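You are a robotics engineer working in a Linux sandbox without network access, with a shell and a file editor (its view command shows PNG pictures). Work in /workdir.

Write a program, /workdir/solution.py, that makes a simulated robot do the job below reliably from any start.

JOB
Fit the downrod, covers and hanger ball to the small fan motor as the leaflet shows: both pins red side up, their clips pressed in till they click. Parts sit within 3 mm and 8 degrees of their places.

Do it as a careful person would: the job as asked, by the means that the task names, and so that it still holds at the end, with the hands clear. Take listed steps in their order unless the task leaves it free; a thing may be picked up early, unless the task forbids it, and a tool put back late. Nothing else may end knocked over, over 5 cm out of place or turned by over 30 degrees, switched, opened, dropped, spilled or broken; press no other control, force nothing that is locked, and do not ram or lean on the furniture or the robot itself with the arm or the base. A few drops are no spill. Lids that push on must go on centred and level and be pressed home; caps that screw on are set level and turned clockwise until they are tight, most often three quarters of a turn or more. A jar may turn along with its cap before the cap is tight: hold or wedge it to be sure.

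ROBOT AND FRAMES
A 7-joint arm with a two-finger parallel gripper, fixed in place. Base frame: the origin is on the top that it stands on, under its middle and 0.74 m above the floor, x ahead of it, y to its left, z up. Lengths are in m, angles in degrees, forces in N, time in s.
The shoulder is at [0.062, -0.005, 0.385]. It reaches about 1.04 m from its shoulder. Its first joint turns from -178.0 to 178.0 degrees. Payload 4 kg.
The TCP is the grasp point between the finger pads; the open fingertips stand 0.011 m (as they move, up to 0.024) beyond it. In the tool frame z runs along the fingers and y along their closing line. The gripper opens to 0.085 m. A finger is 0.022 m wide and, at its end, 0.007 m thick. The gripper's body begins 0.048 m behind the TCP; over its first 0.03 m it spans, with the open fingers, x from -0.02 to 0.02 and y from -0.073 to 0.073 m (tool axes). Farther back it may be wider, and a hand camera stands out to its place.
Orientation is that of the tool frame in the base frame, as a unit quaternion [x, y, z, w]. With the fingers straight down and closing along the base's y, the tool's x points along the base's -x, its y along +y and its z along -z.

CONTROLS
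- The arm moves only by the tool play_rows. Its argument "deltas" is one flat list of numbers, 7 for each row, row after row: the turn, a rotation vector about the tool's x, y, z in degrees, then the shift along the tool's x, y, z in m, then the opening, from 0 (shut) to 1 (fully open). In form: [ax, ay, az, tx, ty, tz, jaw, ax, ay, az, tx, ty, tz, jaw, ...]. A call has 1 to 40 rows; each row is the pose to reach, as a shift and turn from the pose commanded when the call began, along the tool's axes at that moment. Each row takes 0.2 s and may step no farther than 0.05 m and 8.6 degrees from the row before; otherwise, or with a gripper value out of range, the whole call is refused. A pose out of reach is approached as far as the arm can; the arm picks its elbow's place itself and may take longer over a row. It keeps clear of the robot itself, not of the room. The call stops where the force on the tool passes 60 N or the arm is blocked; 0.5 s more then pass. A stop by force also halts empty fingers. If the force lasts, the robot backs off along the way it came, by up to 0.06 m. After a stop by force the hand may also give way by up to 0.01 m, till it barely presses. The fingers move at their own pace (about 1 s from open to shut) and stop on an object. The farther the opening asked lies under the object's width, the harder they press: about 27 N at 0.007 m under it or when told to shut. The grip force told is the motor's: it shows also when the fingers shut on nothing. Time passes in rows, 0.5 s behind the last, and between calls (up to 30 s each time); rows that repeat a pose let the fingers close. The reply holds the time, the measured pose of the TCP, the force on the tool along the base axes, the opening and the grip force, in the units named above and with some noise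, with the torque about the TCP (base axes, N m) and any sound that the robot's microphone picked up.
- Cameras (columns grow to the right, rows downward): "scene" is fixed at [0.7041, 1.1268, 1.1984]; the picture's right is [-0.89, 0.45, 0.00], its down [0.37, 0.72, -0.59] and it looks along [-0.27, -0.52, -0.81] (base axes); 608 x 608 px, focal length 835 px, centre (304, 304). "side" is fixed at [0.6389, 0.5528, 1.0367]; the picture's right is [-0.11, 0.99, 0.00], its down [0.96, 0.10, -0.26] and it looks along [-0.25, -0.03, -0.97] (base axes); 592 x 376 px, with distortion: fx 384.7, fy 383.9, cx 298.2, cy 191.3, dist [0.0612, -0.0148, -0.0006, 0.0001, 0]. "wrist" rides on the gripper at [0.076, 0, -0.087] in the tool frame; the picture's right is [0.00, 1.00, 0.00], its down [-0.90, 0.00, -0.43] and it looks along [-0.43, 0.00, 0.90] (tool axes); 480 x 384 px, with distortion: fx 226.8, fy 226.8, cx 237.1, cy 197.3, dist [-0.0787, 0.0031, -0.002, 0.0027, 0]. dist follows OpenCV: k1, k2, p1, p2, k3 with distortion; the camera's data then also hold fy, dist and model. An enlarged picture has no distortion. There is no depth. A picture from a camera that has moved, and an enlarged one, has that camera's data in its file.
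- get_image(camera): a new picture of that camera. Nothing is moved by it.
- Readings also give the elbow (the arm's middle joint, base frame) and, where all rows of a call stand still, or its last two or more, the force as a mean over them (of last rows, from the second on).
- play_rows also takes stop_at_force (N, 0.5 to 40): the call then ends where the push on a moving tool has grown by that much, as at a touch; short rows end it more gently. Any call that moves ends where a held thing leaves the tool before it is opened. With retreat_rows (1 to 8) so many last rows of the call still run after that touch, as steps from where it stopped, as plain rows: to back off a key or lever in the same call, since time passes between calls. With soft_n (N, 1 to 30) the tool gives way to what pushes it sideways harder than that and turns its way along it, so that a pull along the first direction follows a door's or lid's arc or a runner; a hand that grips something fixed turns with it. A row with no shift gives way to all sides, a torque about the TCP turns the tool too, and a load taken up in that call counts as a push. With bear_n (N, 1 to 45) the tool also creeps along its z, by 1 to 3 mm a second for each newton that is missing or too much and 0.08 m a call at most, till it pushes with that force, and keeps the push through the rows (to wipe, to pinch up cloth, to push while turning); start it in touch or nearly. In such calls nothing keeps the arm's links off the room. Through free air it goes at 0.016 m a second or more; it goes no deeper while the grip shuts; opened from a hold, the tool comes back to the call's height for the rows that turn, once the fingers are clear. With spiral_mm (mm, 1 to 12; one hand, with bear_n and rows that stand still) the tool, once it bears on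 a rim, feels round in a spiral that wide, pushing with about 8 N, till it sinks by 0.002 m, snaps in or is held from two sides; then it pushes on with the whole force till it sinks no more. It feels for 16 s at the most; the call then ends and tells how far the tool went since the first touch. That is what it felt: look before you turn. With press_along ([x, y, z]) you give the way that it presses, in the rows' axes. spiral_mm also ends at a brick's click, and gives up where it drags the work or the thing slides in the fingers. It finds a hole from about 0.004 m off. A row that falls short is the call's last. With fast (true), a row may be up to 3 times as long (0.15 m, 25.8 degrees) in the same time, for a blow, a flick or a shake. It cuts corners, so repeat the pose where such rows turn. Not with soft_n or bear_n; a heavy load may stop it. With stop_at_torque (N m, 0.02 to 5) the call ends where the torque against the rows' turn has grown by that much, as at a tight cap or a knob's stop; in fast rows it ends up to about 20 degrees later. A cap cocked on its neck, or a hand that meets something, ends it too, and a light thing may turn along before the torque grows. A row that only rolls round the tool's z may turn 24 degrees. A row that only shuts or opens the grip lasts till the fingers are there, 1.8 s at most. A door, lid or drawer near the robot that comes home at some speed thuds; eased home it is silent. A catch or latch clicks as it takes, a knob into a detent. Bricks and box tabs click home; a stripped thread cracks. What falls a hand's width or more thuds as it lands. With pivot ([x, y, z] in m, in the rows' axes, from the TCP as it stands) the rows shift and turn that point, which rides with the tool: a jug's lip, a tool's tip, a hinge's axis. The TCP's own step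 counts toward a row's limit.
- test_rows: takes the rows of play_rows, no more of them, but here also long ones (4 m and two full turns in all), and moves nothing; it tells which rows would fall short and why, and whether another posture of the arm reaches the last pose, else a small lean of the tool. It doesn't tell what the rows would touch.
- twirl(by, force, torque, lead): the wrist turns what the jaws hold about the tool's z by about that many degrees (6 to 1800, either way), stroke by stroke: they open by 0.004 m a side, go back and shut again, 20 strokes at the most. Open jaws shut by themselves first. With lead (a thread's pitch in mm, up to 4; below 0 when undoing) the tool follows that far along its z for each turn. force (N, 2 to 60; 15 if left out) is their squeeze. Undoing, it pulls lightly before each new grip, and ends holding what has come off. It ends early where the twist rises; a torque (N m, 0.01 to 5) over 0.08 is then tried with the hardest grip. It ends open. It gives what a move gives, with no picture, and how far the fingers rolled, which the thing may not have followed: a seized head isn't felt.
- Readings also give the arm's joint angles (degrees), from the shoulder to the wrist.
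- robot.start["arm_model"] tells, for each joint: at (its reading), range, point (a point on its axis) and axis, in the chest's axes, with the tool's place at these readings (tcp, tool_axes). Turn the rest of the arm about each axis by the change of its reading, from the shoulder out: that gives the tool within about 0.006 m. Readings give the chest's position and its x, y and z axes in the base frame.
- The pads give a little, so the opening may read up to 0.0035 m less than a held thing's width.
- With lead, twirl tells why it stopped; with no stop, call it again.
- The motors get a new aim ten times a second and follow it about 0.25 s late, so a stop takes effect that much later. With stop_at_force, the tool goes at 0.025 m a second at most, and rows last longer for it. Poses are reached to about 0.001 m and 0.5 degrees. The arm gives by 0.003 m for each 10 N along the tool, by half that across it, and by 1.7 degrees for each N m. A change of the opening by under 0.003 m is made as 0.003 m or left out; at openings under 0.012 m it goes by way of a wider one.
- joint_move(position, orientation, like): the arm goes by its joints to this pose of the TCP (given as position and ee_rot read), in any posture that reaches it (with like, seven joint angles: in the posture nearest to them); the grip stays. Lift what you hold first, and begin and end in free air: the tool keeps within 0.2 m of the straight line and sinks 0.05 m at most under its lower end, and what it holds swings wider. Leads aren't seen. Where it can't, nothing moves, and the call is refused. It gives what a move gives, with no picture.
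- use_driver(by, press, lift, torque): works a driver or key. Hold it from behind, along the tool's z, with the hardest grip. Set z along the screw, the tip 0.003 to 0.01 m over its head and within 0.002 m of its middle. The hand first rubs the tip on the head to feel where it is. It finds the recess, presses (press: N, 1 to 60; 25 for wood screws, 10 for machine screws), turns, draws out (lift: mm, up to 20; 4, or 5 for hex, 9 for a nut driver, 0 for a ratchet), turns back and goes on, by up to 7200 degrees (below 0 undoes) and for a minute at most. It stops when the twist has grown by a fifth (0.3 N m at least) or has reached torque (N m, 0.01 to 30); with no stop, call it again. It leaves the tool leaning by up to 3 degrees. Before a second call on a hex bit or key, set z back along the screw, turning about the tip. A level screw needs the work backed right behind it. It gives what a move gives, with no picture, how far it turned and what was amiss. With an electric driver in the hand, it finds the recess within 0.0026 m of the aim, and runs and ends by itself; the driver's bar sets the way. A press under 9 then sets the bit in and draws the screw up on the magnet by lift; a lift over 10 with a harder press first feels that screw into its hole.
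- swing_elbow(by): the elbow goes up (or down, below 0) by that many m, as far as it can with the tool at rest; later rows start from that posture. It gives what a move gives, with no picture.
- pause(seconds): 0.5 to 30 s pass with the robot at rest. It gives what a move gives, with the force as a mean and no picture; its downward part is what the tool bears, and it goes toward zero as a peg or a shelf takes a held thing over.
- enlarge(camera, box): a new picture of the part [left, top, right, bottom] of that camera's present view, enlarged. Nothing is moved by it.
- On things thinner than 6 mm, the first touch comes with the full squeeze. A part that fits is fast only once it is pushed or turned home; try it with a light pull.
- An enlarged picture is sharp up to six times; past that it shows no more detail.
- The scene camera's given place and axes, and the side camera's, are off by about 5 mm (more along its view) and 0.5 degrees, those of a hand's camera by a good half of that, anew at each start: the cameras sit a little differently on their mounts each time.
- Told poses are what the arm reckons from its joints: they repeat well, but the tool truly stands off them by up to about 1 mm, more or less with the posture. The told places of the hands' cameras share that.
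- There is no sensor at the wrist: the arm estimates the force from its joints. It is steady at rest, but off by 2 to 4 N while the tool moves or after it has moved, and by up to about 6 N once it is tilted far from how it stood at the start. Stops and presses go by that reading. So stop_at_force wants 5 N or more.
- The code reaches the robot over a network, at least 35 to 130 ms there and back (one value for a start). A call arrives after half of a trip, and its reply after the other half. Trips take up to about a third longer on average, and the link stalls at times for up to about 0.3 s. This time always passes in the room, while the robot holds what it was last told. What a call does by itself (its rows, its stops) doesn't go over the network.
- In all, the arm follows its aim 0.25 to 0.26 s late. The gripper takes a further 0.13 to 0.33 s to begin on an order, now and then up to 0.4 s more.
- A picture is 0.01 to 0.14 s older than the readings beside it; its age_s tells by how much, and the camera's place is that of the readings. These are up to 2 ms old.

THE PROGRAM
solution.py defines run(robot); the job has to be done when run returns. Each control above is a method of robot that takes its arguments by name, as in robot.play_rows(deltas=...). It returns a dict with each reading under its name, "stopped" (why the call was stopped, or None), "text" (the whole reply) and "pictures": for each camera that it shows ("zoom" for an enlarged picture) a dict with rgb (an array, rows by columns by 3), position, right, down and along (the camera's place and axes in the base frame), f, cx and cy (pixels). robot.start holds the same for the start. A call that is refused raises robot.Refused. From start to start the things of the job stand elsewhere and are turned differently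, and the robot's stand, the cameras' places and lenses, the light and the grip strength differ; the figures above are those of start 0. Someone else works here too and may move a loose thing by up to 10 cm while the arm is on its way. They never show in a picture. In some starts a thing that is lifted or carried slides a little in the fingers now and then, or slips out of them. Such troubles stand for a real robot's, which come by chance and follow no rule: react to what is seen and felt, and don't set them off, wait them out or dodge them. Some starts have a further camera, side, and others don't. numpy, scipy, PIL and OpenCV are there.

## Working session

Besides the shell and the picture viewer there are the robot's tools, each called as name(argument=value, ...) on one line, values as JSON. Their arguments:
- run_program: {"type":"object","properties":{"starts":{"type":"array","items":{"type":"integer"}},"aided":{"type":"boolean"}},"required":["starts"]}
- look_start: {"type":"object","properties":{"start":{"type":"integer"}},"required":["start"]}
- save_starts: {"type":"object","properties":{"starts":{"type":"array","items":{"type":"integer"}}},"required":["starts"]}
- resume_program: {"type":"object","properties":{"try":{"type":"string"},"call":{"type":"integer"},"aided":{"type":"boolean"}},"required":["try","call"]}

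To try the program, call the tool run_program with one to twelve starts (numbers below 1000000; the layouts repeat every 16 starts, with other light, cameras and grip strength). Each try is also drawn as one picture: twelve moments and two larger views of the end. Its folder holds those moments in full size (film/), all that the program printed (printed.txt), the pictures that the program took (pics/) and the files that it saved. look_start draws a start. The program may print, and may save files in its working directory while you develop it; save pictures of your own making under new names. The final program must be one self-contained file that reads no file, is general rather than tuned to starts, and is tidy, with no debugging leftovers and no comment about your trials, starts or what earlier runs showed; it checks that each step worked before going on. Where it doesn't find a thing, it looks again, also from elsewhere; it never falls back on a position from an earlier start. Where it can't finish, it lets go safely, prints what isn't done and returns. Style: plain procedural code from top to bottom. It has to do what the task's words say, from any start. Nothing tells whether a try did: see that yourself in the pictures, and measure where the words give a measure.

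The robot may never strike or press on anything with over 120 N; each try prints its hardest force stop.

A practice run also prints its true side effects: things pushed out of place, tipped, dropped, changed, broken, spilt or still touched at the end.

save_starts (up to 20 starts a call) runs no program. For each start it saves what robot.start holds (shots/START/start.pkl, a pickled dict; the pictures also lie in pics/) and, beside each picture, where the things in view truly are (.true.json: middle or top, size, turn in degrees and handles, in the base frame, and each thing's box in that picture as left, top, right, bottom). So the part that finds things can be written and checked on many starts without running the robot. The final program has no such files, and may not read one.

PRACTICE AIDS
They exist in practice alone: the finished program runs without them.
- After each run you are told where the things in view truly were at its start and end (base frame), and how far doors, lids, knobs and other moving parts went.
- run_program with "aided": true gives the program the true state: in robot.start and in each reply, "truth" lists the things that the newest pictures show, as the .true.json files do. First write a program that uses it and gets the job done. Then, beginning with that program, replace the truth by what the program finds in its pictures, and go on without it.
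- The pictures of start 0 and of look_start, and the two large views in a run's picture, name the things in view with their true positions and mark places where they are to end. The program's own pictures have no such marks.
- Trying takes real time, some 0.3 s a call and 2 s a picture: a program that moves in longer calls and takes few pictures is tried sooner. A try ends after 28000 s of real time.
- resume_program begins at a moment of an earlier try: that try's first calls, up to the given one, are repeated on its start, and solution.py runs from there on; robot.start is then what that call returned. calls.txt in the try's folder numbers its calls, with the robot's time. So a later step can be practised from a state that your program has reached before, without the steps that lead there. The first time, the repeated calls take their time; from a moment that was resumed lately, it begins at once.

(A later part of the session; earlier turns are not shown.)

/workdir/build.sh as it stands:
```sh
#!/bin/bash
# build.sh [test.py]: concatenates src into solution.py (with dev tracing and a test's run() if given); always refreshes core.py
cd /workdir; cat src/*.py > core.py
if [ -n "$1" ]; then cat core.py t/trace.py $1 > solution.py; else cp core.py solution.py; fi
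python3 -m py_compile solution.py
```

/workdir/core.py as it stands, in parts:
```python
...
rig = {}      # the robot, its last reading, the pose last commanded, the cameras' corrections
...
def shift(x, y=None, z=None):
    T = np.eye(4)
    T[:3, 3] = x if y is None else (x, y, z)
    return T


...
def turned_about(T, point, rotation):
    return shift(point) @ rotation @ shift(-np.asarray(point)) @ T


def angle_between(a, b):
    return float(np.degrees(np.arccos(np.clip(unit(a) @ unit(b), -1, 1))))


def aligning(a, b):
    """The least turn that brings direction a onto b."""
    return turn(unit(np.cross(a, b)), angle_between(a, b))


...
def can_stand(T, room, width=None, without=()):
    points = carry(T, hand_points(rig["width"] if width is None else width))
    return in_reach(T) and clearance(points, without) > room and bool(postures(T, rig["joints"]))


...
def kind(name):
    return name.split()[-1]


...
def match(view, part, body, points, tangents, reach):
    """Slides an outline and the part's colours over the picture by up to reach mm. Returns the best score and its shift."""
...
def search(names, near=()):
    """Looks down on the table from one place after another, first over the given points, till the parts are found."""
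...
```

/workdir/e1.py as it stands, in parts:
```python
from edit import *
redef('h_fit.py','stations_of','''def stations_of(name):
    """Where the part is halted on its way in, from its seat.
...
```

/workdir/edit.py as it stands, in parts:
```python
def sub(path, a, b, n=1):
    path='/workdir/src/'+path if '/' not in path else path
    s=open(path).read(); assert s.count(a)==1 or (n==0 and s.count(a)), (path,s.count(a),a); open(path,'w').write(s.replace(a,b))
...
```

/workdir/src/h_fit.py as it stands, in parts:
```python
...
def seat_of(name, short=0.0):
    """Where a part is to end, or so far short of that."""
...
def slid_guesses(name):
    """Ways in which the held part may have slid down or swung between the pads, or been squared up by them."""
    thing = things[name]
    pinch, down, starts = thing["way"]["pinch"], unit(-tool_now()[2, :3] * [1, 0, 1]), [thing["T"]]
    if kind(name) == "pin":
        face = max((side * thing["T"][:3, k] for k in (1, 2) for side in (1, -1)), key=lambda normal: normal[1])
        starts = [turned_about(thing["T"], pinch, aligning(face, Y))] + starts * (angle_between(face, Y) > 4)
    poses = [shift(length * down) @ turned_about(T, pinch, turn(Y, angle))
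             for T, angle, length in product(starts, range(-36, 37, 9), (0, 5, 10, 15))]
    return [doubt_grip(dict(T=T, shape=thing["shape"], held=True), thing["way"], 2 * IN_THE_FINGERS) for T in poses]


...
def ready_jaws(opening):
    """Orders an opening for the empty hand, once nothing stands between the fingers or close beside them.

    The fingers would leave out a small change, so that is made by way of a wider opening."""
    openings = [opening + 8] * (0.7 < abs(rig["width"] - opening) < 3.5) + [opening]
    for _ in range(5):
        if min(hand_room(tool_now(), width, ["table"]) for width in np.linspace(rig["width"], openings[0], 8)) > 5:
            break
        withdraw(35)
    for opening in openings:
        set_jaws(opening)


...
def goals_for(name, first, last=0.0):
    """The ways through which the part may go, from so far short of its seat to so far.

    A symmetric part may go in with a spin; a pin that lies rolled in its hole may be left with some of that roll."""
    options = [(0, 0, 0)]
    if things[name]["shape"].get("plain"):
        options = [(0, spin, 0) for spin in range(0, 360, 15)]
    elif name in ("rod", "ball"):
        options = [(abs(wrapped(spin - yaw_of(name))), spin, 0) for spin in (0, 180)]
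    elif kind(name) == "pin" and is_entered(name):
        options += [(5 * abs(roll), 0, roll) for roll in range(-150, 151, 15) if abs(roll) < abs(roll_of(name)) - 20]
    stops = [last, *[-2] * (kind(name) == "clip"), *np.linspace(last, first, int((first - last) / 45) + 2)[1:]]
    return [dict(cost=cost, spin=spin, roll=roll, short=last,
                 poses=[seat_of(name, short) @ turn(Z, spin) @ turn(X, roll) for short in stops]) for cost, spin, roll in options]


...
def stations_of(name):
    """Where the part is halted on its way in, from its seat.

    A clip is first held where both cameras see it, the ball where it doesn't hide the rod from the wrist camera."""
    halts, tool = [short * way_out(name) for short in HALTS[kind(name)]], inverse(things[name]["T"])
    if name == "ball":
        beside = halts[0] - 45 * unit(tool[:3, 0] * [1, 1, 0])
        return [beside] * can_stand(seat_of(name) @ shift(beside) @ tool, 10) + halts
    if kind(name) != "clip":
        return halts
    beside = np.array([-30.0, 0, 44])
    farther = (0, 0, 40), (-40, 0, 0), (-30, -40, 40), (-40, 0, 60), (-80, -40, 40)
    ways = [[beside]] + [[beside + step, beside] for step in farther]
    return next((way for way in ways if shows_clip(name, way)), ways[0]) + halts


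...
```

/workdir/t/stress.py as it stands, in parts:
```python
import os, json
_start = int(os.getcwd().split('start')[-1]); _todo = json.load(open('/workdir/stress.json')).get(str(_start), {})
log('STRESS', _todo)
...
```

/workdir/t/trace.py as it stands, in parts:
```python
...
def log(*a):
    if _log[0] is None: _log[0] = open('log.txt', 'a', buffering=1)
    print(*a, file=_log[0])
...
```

```bash
cd /workdir && cat > /tmp/e3.py <<'EOF'
import sys; sys.path.insert(0,'/workdir')
from edit import *
sub('h_fit.py','''    openings = [opening + 8] * (0.7 < abs(rig["width"] - opening) < 3.5) + [opening]
''','''    openings = [opening + 8, opening] if 0.7 < abs(rig["width"] - opening) < 3.5 else [opening]
''')
sub('h_fit.py','''        return [beside] * can_stand(seat_of(name) @ shift(beside) @ tool, 10) + halts
''','''        return [beside, *halts] if can_stand(seat_of(name) @ shift(beside) @ tool, 10) else halts
''')
sub('h_fit.py','''        starts = [turned_about(thing["T"], pinch, aligning(face, Y))] + starts * (angle_between(face, Y) > 4)
''','''        squared = turned_about(thing["T"], pinch, aligning(face, Y))
        starts = [squared, thing["T"]] if angle_between(face, Y) > 4 else [squared]
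''')
sub('h_fit.py','''    stops = [last, *[-2] * (kind(name) == "clip"), *np.linspace(last, first, int((first - last) / 45) + 2)[1:]]
''','''    stops = list(np.linspace(last, first, int((first - last) / 45) + 2))
    if kind(name) == "clip":
        stops.append(-2)
''')
EOF
python3 /tmp/e3.py && grep -n "astride" src/g_find.py && ./build.sh t/stress.py && (WEAK=1 timeout 560 python3 -m t.mock 0 2 10 12 > /tmp/m1.txt 2>&1 & ROLL=6 timeout 560 python3 -m t.mock 0 2 10 12 > /tmp/m2.txt 2>&1; wait; cat /tmp/m1.txt; echo; cat /tmp/m2.txt)
```

```text
181:    astride = bool(abs(edge.max()) < shape["bound"][1])
189:    for (tilt, on_table), spin in product([(tilts[0], True)] * astride + [(tilt, False) for tilt in tilts[:9 if astride else 1]], spins):
194:        guesses.append(doubt_resting(dict(T=pose, shape=shape, held=False), [3, 3, 2, *[5 if astride else 2] * 2, 8]))
layout 0
    lower pin short   w 12 [18.61  0.   18.61] [  0.  18. 180.]
    lower clip reach [-8.7   3.3  65.08] [  0.  -4. 180.] cost 25
    ball stations 5
    upper clip reach [ 0.    3.3  65.63] [  0.   0. 180.] cost 6
   least {'lower pin': (0.4, 'push', 'slide_home'), 'lower clip': (-0.4, 'set_jaws', 'sj'), 'ring': (0.6, 'push', 'slide_home'), 'upper pin': (0.4, 'push', 'slide_home')}
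   bad [] cpu 88
layout 2
    lower clip reach [-6.97  3.3  64.96] [180.   7. 180.] cost 25
    ball stations 5
    upper clip reach [-0.    3.3  65.63] [180.   0. 180.] cost 0
   least {'lower pin': (0.2, 'set_jaws', 'sj'), 'lower clip': (-0.4, 'set_jaws', 'sj'), 'ring': (0.6, 'push', 'slide_home'), 'upper pin': (0.4, 'push', 'slide_home')}
   bad [] cpu 88
layout 10
    lower pin short   w 12 [18.61  0.   18.61] [  0.  18. 180.]
    lower clip reach [-8.7   3.3  65.08] [  0.  -4. 180.] cost 25
    ball stations 5
    upper clip reach [ 0.    3.3  65.63] [  0.   0. 180.] cost 6
   least {'lower pin': (0.4, 'push', 'slide_home'), 'lower clip': (0.4, 'set_jaws', 'sj'), 'ring': (0.6, 'push', 'slide_home'), 'upper pin': (0.4, 'push', 'slide_home')}
   bad [] cpu 98
layout 12
    lower pin relay [133.02 -70.88  16.51] [35.  -6.6  0. ]  w 12 [11.5  -0.   23.25] [180.   0. 180.]
    lower clip reach [-6.97  3.3  64.96] [180.   7. 180.] cost 25
    ball stations 5
    upper pin relay [ -70.88 -126.98   16.51] [55.  -6.6 -0. ] makeshift w 11 [  5.5  -17.14  22.73] [-90.  35. 180.]
    upper clip reach [-0.    3.3  65.63] [180.   0. 180.] cost 0
   least {'lower pin': (0.4, 'push', 'slide_home'), 'lower clip': (-0.4, 'set_jaws', 'sj'), 'ring': (0.6, 'push', 'slide_home'), 'upper pin': (0.4, 'push', 'slide_home')}
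   bad [] cpu 109

layout 0
    lower pin short   w 12 [18.61  0.   18.61] [  0.  18. 180.]
    ball stations 5
   least {'lower pin': (0.4, 'push', 'slide_home'), 'lower clip': (-0.4, 'set_jaws', 'sj'), 'ring': (0.6, 'push', 'slide_home'), 'upper pin': (0.4, 'push', 'slide_home'), 'upper clip': (-0.0, 'set_jaws', 'sj')}
   bad [] cpu 105
layout 2
    ball stations 5
   least {'lower pin': (0.2, 'set_jaws', 'sj'), 'lower clip': (-0.4, 'set_jaws', 'sj'), 'ring': (0.6, 'push', 'slide_home'), 'upper pin': (0.4, 'push', 'slide_home'), 'upper clip': (-0.0, 'set_jaws', 'sj')}
   bad [] cpu 75
layout 10
    lower pin short   w 12 [18.61  0.   18.61] [  0.  18. 180.]
    ball stations 5
   least {'lower pin': (0.4, 'push', 'slide_home'), 'lower clip': (-0.0, 'set_jaws', 'sj'), 'ring': (0.6, 'push', 'slide_home'), 'upper pin': (0.4, 'push', 'slide_home'), 'upper clip': (-0.0, 'set_jaws', 'sj')}
   bad [] cpu 86
layout 12
    lower pin relay [133.02 -70.88  16.51] [35.  -6.6  0. ]  w 12 [11.5  -0.   23.25] [180.   0. 180.]
    ball stations 5
    upper pin relay [ -70.88 -126.98   16.51] [55.  -6.6 -0. ] makeshift w 11 [  5.5  -17.14  22.73] [-90.  35. 180.]
   least {'lower pin': (0.4, 'push', 'slide_home'), 'lower clip': (-0.4, 'set_jaws', 'sj'), 'ring': (0.6, 'push', 'slide_home'), 'upper pin': (0.4, 'push', 'slide_home'), 'upper clip': (-0.0, 'set_jaws', 'sj')}
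   bad [] cpu 134
```

```bash
cd /workdir && python3 - <<'EOF'
import json
d={str(s):{"weak lower clip":1,"weak upper clip":1} for s in range(200,212)}
json.dump(d,open('stress.json','w'))
EOF
./build.sh t/stress.py && tail -45 solution.py | head -20 && rm -rf src_027 && cp -r src src_027 && ls runs | tail -3 && df -h /workdir | tail -1
```

```text
for _f in ('pick', 'lift', 'lay_down', 'bring_in', 'slide_home', 'click_home', 'let_go', 'recover', 'put_aside', 'inspect_pin', 'find_hole', 'press_down', 'roll_upright', 'stand_tall', 'search', 'press_from_above', 'square_up', 'right_pin', 'inspect_clip'): _announce(_f)
def _trouble(self, *a): log('TROUBLE', *a); Exception.__init__(self, *a)
Trouble.__init__ = _trouble
import os, json
_start = int(os.getcwd().split('start')[-1]); _todo = json.load(open('/workdir/stress.json')).get(str(_start), {})
log('STRESS', _todo)
def true_clips():
    seen = set()
    for cam in ('wrist', 'scene'):
        for t in rig['robot'].get_image(camera=cam).get('truth', []):
            c = carry(inverse(kit()), 1000 * np.array(t['centre']))
            if any(k in t['name'] for k in ('clip', 'pin')) and np.hypot(*c[:2]) < 60 and tuple(c) not in seen:
                seen.add(tuple(c)); log('TRUE', t['name'], c, 'yaw %.1f' % wrapped(t['yaw'] - heading(kit()[:3, 0])), 'tilt', t.get('tilt'))
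_press_down = press_down
def press_down(name, line, length, give):
    if give < 2 and _todo.pop('weak ' + name, None): log('INJECT weak'); length = misfit(name)[0] - 2.5; give = -5
    return _press_down(name, line, length, give)
_let_go = let_go
def let_go(name):
    hurt = False
026_start197
026_start198
026_start199
/dev/vda        252G   15G   67G  18% /
```

run_program(starts=[200,201,202,203,204,205,206,207,208,209,210,211], aided=true)

```text
start 200: the program ran to its end; ended at 634 s after 410 calls; force stops 0; side effects: none; picture: runs/027_start200/film.png
truly, at the start (base frame, m): short downrod middle [0.588, 0.352, 0.085], turned 70.0 degrees; cross pin middle [0.858, 0.34, 0.013], turned -85.0 degrees; coupling cover middle [0.714, 0.211, 0.053], turned 40.0 degrees; trim ring middle [0.344, -0.121, 0.014], turned 112.0 degrees; white canopy middle [0.329, 0.07, 0.035], turned -12.0 degrees; hanger ball middle [0.666, 0.416, 0.035], turned 15.0 degrees; cross pin middle [0.814, 0.232, 0.016], turned -45.0 degrees; spring clip middle [0.445, -0.041, 0.034], turned 45.0 degrees; spring clip middle [0.487, 0.001, 0.034], turned 45.0 degrees
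truly, at the end (base frame, m): short downrod middle [0.511, 0.183, 0.167], turned 45.0 degrees; cross pin middle [0.858, 0.34, 0.013], turned -85.0 degrees; coupling cover middle [0.714, 0.211, 0.053], turned 40.0 degrees; trim ring middle [0.344, -0.121, 0.014], turned 112.0 degrees; white canopy middle [0.329, 0.07, 0.035], turned -12.0 degrees; hanger ball middle [0.666, 0.416, 0.035], turned 15.0 degrees; cross pin middle [0.511, 0.182, 0.107], turned 45.0 degrees; spring clip middle [0.445, -0.041, 0.034], turned 45.0 degrees; spring clip middle [0.494, 0.172, 0.116], turned 46.0 degrees; small fan motor middle [0.511, 0.182, 0.066], turned 45.0 degrees; green kit board middle [0.532, 0.161, 0.017], turned 45.0 degrees; downrod leaflet middle [0.306, 0.363, 0.133], turned 39.0 degrees
Trying again: the lower clip did not click.
Stopped: there is no way to take the lower clip. Not fitted: lower clip, cover, ring, canopy, ball, upper pin, upper clip.

start 201: the program ran to its end; ended at 641 s after 411 calls; force stops 0; side effects: none; picture: runs/027_start201/film.png
truly, at the start (base frame, m): short downrod middle [0.588, 0.352, 0.085], turned 70.0 degrees; cross pin middle [0.622, 0.039, 0.014], turned -137.0 degrees; coupling cover middle [0.825, 0.349, 0.053], turned 66.0 degrees; trim ring middle [0.499, -0.078, 0.014], turned 12.0 degrees; white canopy middle [0.339, 0.073, 0.035], turned -35.0 degrees; hanger ball middle [0.666, 0.416, 0.035], turned 15.0 degrees; cross pin middle [0.556, -0.021, 0.012], turned -31.0 degrees; spring clip middle [0.445, -0.041, 0.034], turned 45.0 degrees; spring clip middle [0.487, 0.001, 0.034], turned 45.0 degrees
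truly, at the end (base frame, m): short downrod middle [0.51, 0.182, 0.167], turned 46.0 degrees; cross pin middle [0.622, 0.039, 0.014], turned -137.0 degrees; coupling cover middle [0.825, 0.349, 0.053], turned 66.0 degrees; trim ring middle [0.499, -0.078, 0.014], turned 12.0 degrees; white canopy middle [0.339, 0.073, 0.035], turned -35.0 degrees; hanger ball middle [0.666, 0.416, 0.035], turned 15.0 degrees; cross pin middle [0.51, 0.182, 0.107], turned 46.0 degrees; spring clip middle [0.488, 0.175, 0.112], turned 43.0 degrees; small fan motor middle [0.51, 0.182, 0.066], turned 45.0 degrees; green kit board middle [0.532, 0.161, 0.017], turned 45.0 degrees; downrod leaflet middle [0.32, 0.391, 0.133], turned 34.0 degrees
Stopped: there is no way to take the lower clip. Not fitted: lower clip, cover, ring, canopy, ball, upper pin, upper clip.

start 202: the program ran to its end; ended at 1185 s after 797 calls; force stops 0; side effects: none; picture: runs/027_start202/film.png
truly, at the start (base frame, m): short downrod middle [0.624, 0.388, 0.085], turned 70.0 degrees; cross pin middle [0.771, 0.169, 0.011], turned -86.0 degrees; coupling cover middle [0.867, 0.318, 0.053], turned -4.0 degrees; trim ring middle [0.561, -0.02, 0.014], turned 142.0 degrees; white canopy middle [0.355, 0.076, 0.035], turned 45.0 degrees; hanger ball middle [0.701, 0.451, 0.035], turned 15.0 degrees; cross pin middle [0.599, 0.072, 0.014], turned -160.0 degrees; spring clip middle [0.523, 0.037, 0.034], turned 45.0 degrees; small fan motor middle [0.546, 0.218, 0.066], turned 45.0 degrees; green kit board middle [0.567, 0.197, 0.017], turned 45.0 degrees
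truly, at the end (base frame, m): short downrod middle [0.546, 0.217, 0.167], turned 48.0 degrees; cross pin middle [0.546, 0.218, 0.107], turned 46.0 degrees; coupling cover middle [0.546, 0.216, 0.126], turned 12.0 degrees; trim ring middle [0.547, 0.216, 0.149], turned 172.0 degrees; white canopy middle [0.547, 0.216, 0.181], turned 148.0 degrees; hanger ball middle [0.546, 0.216, 0.22], turned 49.0 degrees; cross pin middle [0.546, 0.216, 0.227], turned 48.0 degrees; spring clip middle [0.531, 0.204, 0.239], turned 34.0 degrees; small fan motor middle [0.546, 0.218, 0.066], turned 45.0 degrees; green kit board middle [0.567, 0.197, 0.017], turned 45.0 degrees; downrod leaflet middle [0.348, 0.371, 0.133], turned 44.0 degrees
Trying again: the upper clip did not click.
Stopped: there is no way to take the upper clip. Not fitted: upper clip.

start 203: the program ran to its end; ended at 1524 s after 895 calls; force stops 0; side effects: none; picture: runs/027_start203/film.png
truly, at the start (base frame, m): short downrod middle [0.217, 0.615, 0.085], turned 115.0 degrees; cross pin middle [0.45, 0.42, 0.014], turned 179.0 degrees; coupling cover middle [0.383, 0.773, 0.053], turned -88.0 degrees; trim ring middle [0.468, 0.322, 0.014], turned -14.0 degrees; white canopy middle [0.275, 0.238, 0.035], turned -142.0 degrees; hanger ball middle [0.227, 0.715, 0.035], turned 60.0 degrees; cross pin middle [0.467, 0.536, 0.013], turned -23.0 degrees; spring clip middle [0.394, 0.296, 0.034], turned 90.0 degrees; downrod leaflet middle [-0.002, 0.464, 0.133], turned 83.0 degrees; small fan motor middle [0.282, 0.44, 0.066], turned 90.0 degrees; green kit board middle [0.312, 0.44, 0.017], turned 90.0 degrees
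truly, at the end (base frame, m): short downrod middle [0.276, 0.441, 0.167], turned 89.0 degrees; cross pin middle [0.45, 0.42, 0.014], turned 179.0 degrees; coupling cover middle [0.276, 0.441, 0.127], turned -88.0 degrees; trim ring middle [0.277, 0.442, 0.15], turned 1.0 degrees; white canopy middle [0.276, 0.443, 0.182], turned -20.0 degrees; hanger ball middle [0.276, 0.441, 0.22], turned 91.0 degrees; cross pin middle [0.276, 0.441, 0.107], turned 90.0 degrees
Trying again: the lower clip does not find the pin's hole.
Trying again: the lower clip does not find the pin's hole.
Trying again: the arm found no clear way.
Trying again: the arm found no clear way.
Trying again: the arm found no clear way.
Trying again: the arm found no clear way.
Trying again: the arm found no clear way.
Trying again: the arm found no clear way.
Trying again: the arm found no clear way.
Trying again: the arm found no clear way.
Trying again: the arm found no clear way.
Trying again: the arm found no clear way.
Trying again: the arm found no clear way.
Trying again: the arm found no clear way.
Trying again: the arm found no clear way.
Trying again: the arm found no clear way.
Trying again: the arm found no clear way.
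Trying again: the arm found no clear way.
Trying again: the arm found no clear way.
Trying again: the arm found no clear way.
Stopped: the upper pin could not be fitted. Not fitted: upper pin, upper clip.

start 204: the program ran to its end; ended at 1915 s after 998 calls; force stops 0; side effects: dr pin on the floor; picture: runs/027_start204/film.png
truly, at the start (base frame, m): short downrod middle [0.402, 0.143, 0.085], turned -110.0 degrees; cross pin middle [0.404, 0.088, 0.014], turned -35.0 degrees; coupling cover middle [0.269, 0.34, 0.053], turned 136.0 degrees; trim ring middle [0.33, 0.441, 0.012], turned 18.0 degrees; white canopy middle [0.658, 0.407, 0.035], turned 48.0 degrees; hanger ball middle [0.324, 0.079, 0.035], turned -165.0 degrees; cross pin middle [0.423, 0.448, 0.014], turned -139.0 degrees; spring clip middle [0.545, 0.536, 0.034], turned -135.0 degrees; spring clip middle [0.503, 0.494, 0.034], turned -135.0 degrees
truly, at the end (base frame, m): short downrod middle [0.479, 0.312, 0.167], turned -135.0 degrees; cross pin middle [0.478, 0.311, 0.107], turned -135.0 degrees; coupling cover middle [0.48, 0.312, 0.126], turned 164.0 degrees; trim ring middle [0.481, 0.312, 0.149], turned -33.0 degrees; white canopy middle [0.48, 0.312, 0.181], turned 46.0 degrees; hanger ball middle [0.48, 0.312, 0.22], turned -136.0 degrees; cross pin middle [0.36, 0.482, -0.735], turned 46.0 degrees; spring clip middle [0.545, 0.536, 0.034], turned -135.0 degrees; small fan motor middle [0.479, 0.313, 0.066], turned -135.0 degrees; downrod leaflet middle [0.653, 0.105, 0.133], turned -130.0 degrees; green kit board middle [0.458, 0.334, 0.017], turned -135.0 degrees
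Trying again: the lower pin slipped out of the fingers.
Trying again: the lower pin slipped out of the fingers.
Trying again: the lower pin slipped out of the fingers.
Trying again: the upper pin slipped out of the fingers.
Trying again: the upper pin is not seen where it was.
Trying again: the upper pin slipped out of the fingers.
Stopped: not found: upper pin. Not fitted: upper pin, upper clip.

start 205: the program ran to its end; ended at 1466 s after 965 calls; force stops 0; side effects: none; picture: runs/027_start205/film.png
truly, at the start (base frame, m): short downrod middle [0.588, 0.352, 0.085], turned 70.0 degrees; cross pin middle [0.648, 0.09, 0.014], turned -49.0 degrees; coupling cover middle [0.813, 0.324, 0.053], turned 55.0 degrees; trim ring middle [0.566, 0.013, 0.014], turned 125.0 degrees; white canopy middle [0.344, 0.073, 0.035], turned -137.0 degrees; hanger ball middle [0.666, 0.416, 0.035], turned 15.0 degrees; cross pin middle [0.641, 0.319, 0.014], turned 101.0 degrees; spring clip middle [0.445, -0.041, 0.034], turned 45.0 degrees; spring clip middle [0.487, 0.001, 0.034], turned 45.0 degrees; small fan motor middle [0.511, 0.182, 0.066], turned 45.0 degrees; green kit board middle [0.532, 0.161, 0.017], turned 45.0 degrees; downrod leaflet middle [0.334, 0.41, 0.133], turned 47.0 degrees
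truly, at the end (base frame, m): short downrod middle [0.511, 0.182, 0.167], turned 49.0 degrees; cross pin middle [0.511, 0.182, 0.107], turned 46.0 degrees; coupling cover middle [0.511, 0.181, 0.126], turned 57.0 degrees; trim ring middle [0.511, 0.18, 0.149], turned 115.0 degrees; white canopy middle [0.512, 0.181, 0.181], turned -19.0 degrees; hanger ball middle [0.511, 0.181, 0.22], turned 50.0 degrees; cross pin middle [0.511, 0.182, 0.227], turned 50.0 degrees; spring clip middle [0.493, 0.171, 0.237], turned 42.0 degrees; small fan motor middle [0.511, 0.182, 0.066], turned 45.0 degrees; green kit board middle [0.532, 0.161, 0.017], turned 45.0 degrees; downrod leaflet middle [0.334, 0.41, 0.133], turned 47.0 degrees
Trying again: the upper clip did not click.
Trying again: the upper clip did not click.
Trying again: the upper clip did not click.
Stopped: there is no way to take the upper pin. Not fitted: upper clip.

start 206: the program ran to its end; ended at 1118 s after 751 calls; force stops 0; side effects: none; picture: runs/027_start206/film.png
truly, at the start (base frame, m): short downrod middle [0.615, -0.217, 0.085], turned 25.0 degrees; cross pin middle [0.703, -0.476, 0.01], turned 137.0 degrees; coupling cover middle [0.737, -0.385, 0.053], turned -76.0 degrees; trim ring middle [0.234, -0.46, 0.014], turned -5.0 degrees; white canopy middle [0.234, -0.239, 0.035], turned 98.0 degrees; hanger ball middle [0.715, -0.227, 0.035], turned -30.0 degrees; cross pin middle [0.516, -0.415, 0.014], turned -2.0 degrees; spring clip middle [0.235, -0.394, 0.034], turned 0.0 degrees; spring clip middle [0.295, -0.394, 0.034], turned 0.0 degrees; downrod leaflet middle [0.469, -0.011, 0.133], turned -3.0 degrees; small fan motor middle [0.44, -0.282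, 0.066], turned 0.0 degrees; green kit board middle [0.44, -0.312, 0.017], turned 0.0 degrees
truly, at the end (base frame, m): short downrod middle [0.441, -0.282, 0.167], turned 1.0 degrees; cross pin middle [0.441, -0.282, 0.227], turned 2.0 degrees; coupling cover middle [0.441, -0.283, 0.126], turned -61.0 degrees; trim ring middle [0.442, -0.283, 0.149], turned 55.0 degrees; white canopy middle [0.441, -0.283, 0.181], turned 25.0 degrees; hanger ball middle [0.44, -0.282, 0.22], turned 2.0 degrees; cross pin middle [0.441, -0.282, 0.107], turned 1.0 degrees; spring clip middle [0.42, -0.28, 0.237], turned 3.0 degrees; small fan motor middle [0.44, -0.282, 0.066], turned 0.0 degrees; green kit board middle [0.44, -0.312, 0.017], turned 0.0 degrees; downrod leaflet middle [0.469, -0.011, 0.133], turned -3.0 degrees

start 207: the program ran to its end; ended at 1089 s after 729 calls; force stops 0; side effects: none; picture: runs/027_start207/film.png
truly, at the start (base frame, m): short downrod middle [0.217, 0.615, 0.085], turned 115.0 degrees; cross pin middle [0.479, 0.691, 0.01], turned 155.0 degrees; coupling cover middle [0.455, 0.435, 0.053], turned 102.0 degrees; trim ring middle [0.237, 0.222, 0.014], turned 110.0 degrees; white canopy middle [0.278, 0.088, 0.035], turned 89.0 degrees; hanger ball middle [0.227, 0.715, 0.035], turned 60.0 degrees; cross pin middle [0.39, 0.697, 0.014], turned 2.0 degrees; small fan motor middle [0.282, 0.44, 0.066], turned 90.0 degrees; green kit board middle [0.312, 0.44, 0.017], turned 90.0 degrees
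truly, at the end (base frame, m): short downrod middle [0.283, 0.44, 0.167], turned 94.0 degrees; cross pin middle [0.283, 0.439, 0.227], turned 95.0 degrees; coupling cover middle [0.284, 0.44, 0.126], turned 118.0 degrees; trim ring middle [0.284, 0.44, 0.149], turned -130.0 degrees; white canopy middle [0.284, 0.44, 0.181], turned 12.0 degrees; hanger ball middle [0.284, 0.439, 0.22], turned 96.0 degrees; cross pin middle [0.282, 0.441, 0.107], turned 91.0 degrees; spring clip middle [0.282, 0.419, 0.238], turned 92.0 degrees; small fan motor middle [0.282, 0.44, 0.066], turned 90.0 degrees; green kit board middle [0.312, 0.44, 0.017], turned 90.0 degrees; downrod leaflet middle [0.02, 0.475, 0.133], turned 93.0 degrees

start 208: the program ran to its end; ended at 1508 s after 943 calls; force stops 0; side effects: none; picture: runs/027_start208/film.png
truly, at the start (base frame, m): short downrod middle [0.217, 0.665, 0.085], turned 115.0 degrees; cross pin middle [0.151, 0.723, 0.012], turned -53.0 degrees; coupling cover middle [0.302, 0.675, 0.053], turned 2.0 degrees; trim ring middle [0.382, 0.227, 0.014], turned -148.0 degrees; white canopy middle [0.219, 0.284, 0.035], turned -157.0 degrees; hanger ball middle [0.227, 0.765, 0.035], turned 60.0 degrees; cross pin middle [0.487, 0.557, 0.01], turned 171.0 degrees; spring clip middle [0.394, 0.284, 0.034], turned 90.0 degrees; small fan motor middle [0.282, 0.49, 0.066], turned 90.0 degrees; green kit board middle [0.312, 0.49, 0.017], turned 90.0 degrees; downrod leaflet middle [0.002, 0.454, 0.133], turned 88.0 degrees
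truly, at the end (base frame, m): short downrod middle [0.282, 0.491, 0.167], turned 94.0 degrees; cross pin middle [0.281, 0.491, 0.107], turned 91.0 degrees; coupling cover middle [0.283, 0.491, 0.126], turned 3.0 degrees; trim ring middle [0.284, 0.491, 0.149], turned 165.0 degrees; white canopy middle [0.283, 0.491, 0.181], turned -62.0 degrees; hanger ball middle [0.284, 0.491, 0.22], turned 94.0 degrees; cross pin middle [0.284, 0.491, 0.227], turned 94.0 degrees; spring clip middle [0.276, 0.47, 0.235], turned 90.0 degrees; small fan motor middle [0.281, 0.491, 0.066], turned 90.0 degrees; green kit board middle [0.312, 0.49, 0.017], turned 90.0 degrees; downrod leaflet middle [0.002, 0.454, 0.133], turned 88.0 degrees
Trying again: the canopy slipped out of the fingers.
Trying again: the canopy slipped out of the fingers.
Trying again: the upper clip did not click.
Trying again: the upper clip did not click.
Stopped: there is no way to take the upper pin. Not fitted: upper clip.

start 209: the program ran to its end; ended at 396 s after 287 calls; force stops 0; side effects: dr rod is still touched; picture: runs/027_start209/film.png
truly, at the start (base frame, m): short downrod middle [0.615, -0.167, 0.085], turned 25.0 degrees; cross pin middle [0.452, -0.389, 0.014], turned 156.0 degrees; coupling cover middle [0.787, -0.363, 0.053], turned -99.0 degrees; trim ring middle [0.28, -0.405, 0.014], turned 96.0 degrees; white canopy middle [0.205, -0.197, 0.035], turned 0.0 degrees; hanger ball middle [0.715, -0.177, 0.035], turned -30.0 degrees; cross pin middle [0.732, -0.257, 0.014], turned 51.0 degrees; spring clip middle [0.295, -0.344, 0.034], turned 0.0 degrees; downrod leaflet middle [0.454, 0.046, 0.133], turned 5.0 degrees; small fan motor middle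 [0.44, -0.232, 0.066], turned 0.0 degrees
truly, at the end (base frame, m): short downrod middle [0.441, -0.233, 0.167], turned 0.0 degrees; cross pin middle [0.452, -0.389, 0.014], turned 156.0 degrees; coupling cover middle [0.787, -0.363, 0.053], turned -99.0 degrees; trim ring middle [0.28, -0.405, 0.014], turned 96.0 degrees; white canopy middle [0.205, -0.197, 0.035], turned 0.0 degrees; hanger ball middle [0.715, -0.177, 0.035], turned -30.0 degrees; cross pin middle [0.44, -0.232, 0.107], turned 0.0 degrees; spring clip middle [0.236, -0.344, 0.034], turned 0.0 degrees; spring clip middle [0.409, -0.249, 0.085], turned -127.0 degrees; small fan motor middle [0.44, -0.232, 0.066], turned 0.0 degrees; green kit board middle [0.44, -0.262, 0.017], turned 0.0 degrees; downrod leaflet middle [0.454, 0.046, 0.133], turned 5.0 degrees
Stopped: there is no way to take the lower clip. Not fitted: lower clip, cover, ring, canopy, ball, upper pin, upper clip.

start 210: the program ran to its end; ended at 1416 s after 924 calls; force stops 0; side effects: none; picture: runs/027_start210/film.png
truly, at the start (base frame, m): short downrod middle [0.385, -0.183, 0.085], turned -155.0 degrees; cross pin middle [0.222, -0.157, 0.014], turned -80.0 degrees; coupling cover middle [0.367, 0.004, 0.053], turned -107.0 degrees; trim ring middle [0.884, 0.056, 0.014], turned 13.0 degrees; white canopy middle [0.782, -0.199, 0.035], turned -85.0 degrees; hanger ball middle [0.285, -0.173, 0.035], turned 150.0 degrees; cross pin middle [0.629, 0.037, 0.014], turned -99.0 degrees; spring clip middle [0.764, -0.006, 0.034], turned -180.0 degrees; spring clip middle [0.704, -0.006, 0.034], turned -180.0 degrees; small fan motor middle [0.56, -0.118, 0.066], turned 180.0 degrees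; downrod leaflet middle [0.59, -0.391, 0.133], turned 178.0 degrees; green kit board middle [0.56, -0.088, 0.017], turned 180.0 degrees
truly, at the end (base frame, m): short downrod middle [0.56, -0.117, 0.167], turned -177.0 degrees; cross pin middle [0.558, -0.118, 0.107], turned -179.0 degrees; coupling cover middle [0.56, -0.116, 0.126], turned -46.0 degrees; trim ring middle [0.56, -0.117, 0.149], turned -1.0 degrees; white canopy middle [0.56, -0.117, 0.181], turned -87.0 degrees; hanger ball middle [0.56, -0.117, 0.22], turned -176.0 degrees; cross pin middle [0.56, -0.117, 0.227], turned -177.0 degrees; spring clip middle [0.58, -0.119, 0.237], turned 179.0 degrees; small fan motor middle [0.56, -0.118, 0.066], turned -180.0 degrees; green kit board middle [0.56, -0.088, 0.017], turned -180.0 degrees; downrod leaflet middle [0.59, -0.391, 0.133], turned 178.0 degrees
Trying again: the canopy slipped out of the fingers.
Trying again: the upper clip did not click.
Trying again: the upper clip did not click.

start 211: the program ran to its end; ended at 1496 s after 960 calls; force stops 0; side effects: none; picture: runs/027_start211/film.png
truly, at the start (base frame, m): short downrod middle [0.553, 0.317, 0.085], turned 70.0 degrees; cross pin middle [0.66, 0.051, 0.005], turned 47.0 degrees; coupling cover middle [0.785, 0.234, 0.053], turned -162.0 degrees; trim ring middle [0.538, -0.064, 0.013], turned 180.0 degrees; white canopy middle [0.306, -0.032, 0.035], turned -25.0 degrees; hanger ball middle [0.631, 0.381, 0.035], turned 15.0 degrees; cross pin middle [0.68, 0.349, 0.014], turned 36.0 degrees; spring clip middle [0.41, -0.076, 0.034], turned 45.0 degrees; spring clip middle [0.452, -0.034, 0.034], turned 45.0 degrees; small fan motor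 middle [0.475, 0.147, 0.066], turned 45.0 degrees; green kit board middle [0.496, 0.126, 0.017], turned 45.0 degrees
truly, at the end (base frame, m): short downrod middle [0.475, 0.147, 0.167], turned 49.0 degrees; cross pin middle [0.475, 0.147, 0.227], turned 50.0 degrees; coupling cover middle [0.475, 0.148, 0.126], turned -178.0 degrees; trim ring middle [0.475, 0.147, 0.149], turned 179.0 degrees; white canopy middle [0.474, 0.148, 0.181], turned 112.0 degrees; hanger ball middle [0.475, 0.147, 0.22], turned 50.0 degrees; cross pin middle [0.475, 0.147, 0.107], turned 46.0 degrees; spring clip middle [0.46, 0.139, 0.168], turned 15.0 degrees; small fan motor middle [0.475, 0.147, 0.066], turned 45.0 degrees; green kit board middle [0.496, 0.126, 0.017], turned 45.0 degrees; downrod leaflet middle [0.264, 0.308, 0.133], turned 42.0 degrees
Trying again: the upper clip did not click.
Stopped: there is no way to take the upper clip. Not fitted: upper clip.
```

```bash
cd /workdir && cat sl.sh && cat > t/press3.py <<'EOF'
# every press (in the pads or with fingertips), with what came before and after
import re,sys,pickle,numpy as np
def parse(l):
    v=re.findall(r'\[([^\]]*)\]',l); return [np.array(x.split(),float) for x in v[:3]]
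for run in sys.argv[1:]:
    L=open(f'runs/{run}/log.txt').read().split('\n'); print(run)
    for i,l in enumerate(L):
        if l.startswith('TRUE') and 'clip' in l or l.startswith('TROUBLE') and 'clear way' not in l or re.match(r'>> (square_up|right_pin|press_from|click_home)',l) or (l.startswith('DONE') and 'clip' in l): print('   ',l[:110])
        m=re.match(r'>> press_down (\w+) clip ([-\d.]+) ([-\d.]+)',l)
        if not m: continue
        j=i
        while ' play_' not in L[j]: j-=1
        p0,_,F0=parse(L[j]); out=[]; snap=False; e=[0,0]; w=re.search(r' w ([\d.]+)',L[j])[1]
        k=i+1
        while ' play_' in L[k]:
            p,e,F=parse(L[k]); d=F-F0
            if np.linalg.norm(d)>1.5 or 'snap' in L[k]: out.append('%.1f:%.0f/%.0f/%.0f'%((p0[2]-p[2]),d[0],d[1],d[2])+('*' if 'snap' in L[k] else ''))
            if 'snap' in L[k]: snap=True; break
            k+=1
        print('      ',m[1][0],'len %.1f'%float(m[2]),'w',w,'lean %2.0f'%abs(e[1]),'OK ' if snap else 'NO ',' '.join(out[:12]))
EOF
python3 -m t.press3 027_start{200,201,202,205,206,207}
```

```text
#!/bin/bash
# sl.sh RUN FROMPATTERN NLINES [nth]: compact log excerpt
n=$(grep -n -- "$2" runs/$1/log.txt | sed -n "${4:-1}p" | cut -d: -f1)
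tail -n +$n runs/$1/log.txt | grep -v "enlarge\|pause\|get_image\|view.*scene\|rod change" | sed 's/  */ /g; s/\. / /g; s/\.\]/]/g; s/OBSERVE//; s/drift.*//; s/.stop_at_force.: //; s/change.*now//; s/row.*//; s/play_//; s/view \([0-9]*\) wrist/v\1/; s/\[ /[/g; s/ \]/]/g' | cut -c1-150 | head -$3 | awk '{ if ($1 ~ /^v[0-9]/ || $1=="ok" || $1=="BAD") printf "%s", $0; else print }'
027_start200
    >> click_home lower clip
       l len 3.7 w 1.2 lean 31 NO  
    TRUE spring clip [-20.    4.4 117.8] yaw 1.0 tilt 7
    >> press_from_above lower clip
       l len 7.1 w 3.5 lean  4 NO  1.7:1/1/2 2.2:1/1/3 2.5:1/1/5 2.6:1/2/7 2.8:1/2/8 3.0:2/3/10 3.5:2/3/12 12.0:1/-0/-2 -0.3:0/0/-4 -40.3:1/0/-2
    TROUBLE the lower clip did not click
    >> right_pin lower clip
    TRUE spring clip [-18.6   4.4 115.8] yaw 1.0 tilt 9
    TROUBLE there is no way to take the lower clip
027_start201
    >> click_home lower clip
       l len 2.9 w 1.1 lean 32 NO  2.6:1/-1/-0
    TRUE spring clip [-20.2   4.4 118. ] yaw 4.2 tilt 6
    >> square_up lower clip
    TRUE spring clip [-20.2   4.4 118. ] yaw 2.2 tilt 10
    >> right_pin lower clip
    TRUE spring clip [-22.3   3.7 118. ] yaw 25.2 tilt 5
    >> square_up lower clip
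    TRUE spring clip [-21.6   5.8 117. ] yaw 10.2 tilt 19
    >> right_pin lower clip
    TRUE spring clip [-21.6   4.4 118. ] yaw 6.2 tilt 8
    >> square_up lower clip
    TRUE spring clip [-21.6   4.4 118. ] yaw 2.2 tilt 10
    TROUBLE there is no way to take the lower clip
027_start202
    >> click_home lower clip
       l len 3.5 w 1.1 lean 25 NO  
    TRUE spring clip [-20.2   6.3 117.8] yaw 2.1 tilt 11
    >> right_pin lower clip
    TRUE spring clip [-21.7   3.5 117.8] yaw 23.1 tilt 6
    >> square_up lower clip
    TRUE spring clip [-21.    4.2 117.8] yaw 6.1 tilt 5
    >> square_up lower clip
    TRUE spring clip [-21.    4.2 117.8] yaw 3.1 tilt 5
    >> press_from_above lower clip
       l len 7.1 w 4.3 lean  4 OK  0.8:1/-1/0 1.9:-0/-3/1 3.0:-1/-2/2 3.3:0/-1/6 3.4:0/-2/6 3.2:1/-1/7 4.1:1/0/9 7.2:-1/-1/6*
    TRUE spring clip [-20.2   3.5 116.8] yaw 0.1 tilt 0
    DONE lower clip [-0.1  0.2  5. ] [-20.   -0.   96.7] [-4.4  0.3 -0.9]
    >> click_home upper clip
       u len 2.4 w 1.1 lean  0 NO  1.1:0/-1/-1 2.4:1/-2/-1 2.5:0/-2/-1 2.3:-0/-2/-0
    TRUE spring clip [-22.4   2.8 237.8] yaw 4.1 tilt 5
    >> press_from_above upper clip
       u len 6.9 w 4.3 lean  0 NO  1.1:-2/1/1 1.7:-2/1/0 2.8:-1/1/3 4.1:-1/3/3 4.5:-0/4/3 5.0:-1/3/4 5.7:-0/4/5 10.0:-1/2/-1 -2.4:-2/2/-0 -42.2:-2/1/-3
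    TROUBLE the upper clip did not click
    >> right_pin upper clip
    TRUE spring clip [-20.2   0.7 238.8] yaw -10.9 tilt 5
    TROUBLE there is no way to take the upper clip
027_start205
    >> click_home lower clip
       l len 3.0 w 1.2 lean 30 NO  1.2:-1/-0/3 2.2:-2/-1/1 3.4:-2/-1/1 4.4:-2/-0/0 4.0:-1/-2/1
    TRUE spring clip [-18.7   4.6 117.9] yaw -14.9 tilt 5
    >> square_up lower clip
    TRUE spring clip [-20.1   4.6 117.9] yaw -2.9 tilt 5
    >> press_from_above lower clip
       l len 7.2 w 3.2 lean  4 OK  1.2:-1/2/1 2.4:2/1/5 3.0:1/1/7 3.4:2/2/9 3.6:1/2/10 6.4:0/0/7*
    TRUE spring clip [-20.1   3.2 116.9] yaw 2.1 tilt 0
    DONE lower clip [-0.   0.2  3.2] [-20.2   0.5  96.8] [ 1.6 -0.1 -0.4]
    TRUE spring clip [-20.1   3.2 116.9] yaw 1.1 tilt 0
    >> click_home upper clip
       u len 3.0 w 1.2 lean  1 NO  3.6:0/0/2
    TRUE spring clip [-20.1   4.6 237.9] yaw -11.9 tilt 5
    >> square_up upper clip
    TRUE spring clip [-20.8   5.3 237.9] yaw -5.9 tilt 5
    >> press_from_above upper clip
       u len 7.1 w 4.4 lean  0 NO  1.1:3/0/-1 1.9:2/1/1 2.5:0/0/2 3.6:-0/-0/2 -3.6:1/-2/-0 -43.5:0/-1/-3
    TROUBLE the upper clip did not click
    >> right_pin upper clip
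    TRUE spring clip [-20.8   3.9 237.9] yaw 4.1 tilt 4
    >> click_home upper clip
       u len 5.7 w 1.2 lean  0 NO  0.9:0/-1/2 1.3:0/-2/4 1.9:1/-2/6 2.3:-0/-2/7 2.7:1/-1/8 3.0:2/-0/10 2.6:1/-0/3 2.6:1/-0/2
    TRUE spring clip [-20.1   4.6 237.9] yaw -3.9 tilt 12
    >> right_pin upper clip
    TRUE spring clip [-18.7   3.2 237.9] yaw -21.9 tilt 6
    >> square_up upper clip
    TRUE spring clip [-20.1   3.2 237.9] yaw -3.9 tilt 5
    >> press_from_above upper clip
       u len 7.3 w 4.4 lean  0 NO  2.4:1/-0/-1 6.0:2/-2/-1 9.1:-0/1/-1 -3.0:-1/-1/-4 -42.5:2/1/-3
    TROUBLE the upper clip did not click
    >> press_from_above upper clip
       u len 7.3 w 4.4 lean  0 NO  1.0:0/-1/-2 2.5:2/-1/-2 3.1:1/-1/-1 3.9:-2/1/0 8.4:0/1/-3 -4.2:0/-1/-4 -44.1:0/-0/-2
    TROUBLE the upper clip did not click
    >> right_pin upper clip
    TRUE spring clip [-22.2   1.1 237.9] yaw 19.1 tilt 5
    >> click_home upper clip
       u len 5.6 w 1.2 lean  0 NO  1.1:1/-1/4 1.8:1/-0/4 2.3:0/-1/3 2.4:0/2/4 4.0:0/2/6 3.8:2/-1/3 3.8:1/0/3
    TRUE spring clip [-20.1   4.6 236.9] yaw -2.9 tilt 21
    >> right_pin upper clip
    TROUBLE there is no way to take the upper pin
027_start206
    >> click_home lower clip
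       l len 2.9 w 1.1 lean 31 NO  3.4:1/0/-2 3.2:0/-1/-1 3.4:1/-0/-2
    TRUE spring clip [-20.4   4.4 118. ] yaw 5.1 tilt 5
    >> square_up lower clip
    TRUE spring clip [-19.4   0.4 119. ] yaw 25.1 tilt 10
    >> right_pin lower clip
    TRUE spring clip [-17.4   3.4 118. ] yaw -25.9 tilt 6
    >> square_up lower clip
    TRUE spring clip [-17.4   7.4 117. ] yaw 0.1 tilt 21
    >> right_pin lower clip
    TRUE spring clip [-18.4   4.4 118. ] yaw 1.1 tilt 4
    >> press_from_above lower clip
       l len 8.7 w 4.4 lean  4 OK  3.3:-0/1/-1 4.6:-1/1/-1 5.0:-0/0/2 5.5:-1/1/4 5.6:-0/2/6 5.8:-1/3/8 6.6:-0/2/8*
    TRUE spring clip [-18.4   3.4 117. ] yaw 0.1 tilt 1
    DONE lower clip [0.1 0.2 1.3] [-19.5  -0.1  97. ] [ 0.8  0.6 -1.1]
    >> click_home upper clip
       u len 1.8 w 1.1 lean  1 NO  
    TRUE spring clip [-19.4   3.4 238. ] yaw 0.1 tilt 4
    >> press_from_above upper clip
       u len 7.4 w 4.4 lean  0 OK  2.4:-2/0/-1 3.4:-2/-0/-1 4.0:-2/0/0 4.0:-1/1/4 4.3:-0/1/6 4.7:-0/0/8 4.8:-1/0/7 7.3:-2/1/8*
    TRUE spring clip [-19.4   2.4 237. ] yaw 3.1 tilt 0
    DONE upper clip [0.1 0.1 0.8] [-20.3  -0.6 216.2] [ 1.4  0.6 -0.6]
027_start207
    >> click_home lower clip
       l len 2.8 w 1.3 lean 32 NO  0.9:0/-0/-2
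    TRUE spring clip [-20.8   4.5 118. ] yaw -0.9 tilt 6
    >> press_from_above lower clip
       l len 6.0 w 4.5 lean  7 OK  0.1:-0/0/2 0.4:-1/-0/4 0.8:0/-0/5 2.7:-1/1/6*
    TRUE spring clip [-19.8   3.5 117. ] yaw -4.9 tilt 1
    DONE lower clip [0.1 0.4 4.9] [-19.5   0.2  96.9] [-4.   0.4 -1.8]
    >> click_home upper clip
       u len 1.8 w 1.3 lean  0 NO  1.2:-1/2/1 3.2:-3/0/0 3.2:-3/0/0
    TRUE spring clip [-21.8   3.5 238. ] yaw 3.1 tilt 5
    >> press_from_above upper clip
       u len 7.1 w 3.5 lean  0 OK  1.6:-1/-0/-1 3.2:-0/1/2 4.7:1/3/2 4.8:-0/4/4 5.1:1/4/5 5.3:0/5/6 6.0:0/6/8 7.0:1/3/8*
    TRUE spring clip [-21.8   0.5 236. ] yaw 3.1 tilt 16
    >> right_pin upper clip
    TRUE spring clip [-21.8   0.5 238. ] yaw 2.1 tilt 1
    DONE upper clip [0.  0.3 1.4] [-22.2  -3.8 217. ] [1.9 0.9 0.4]
```

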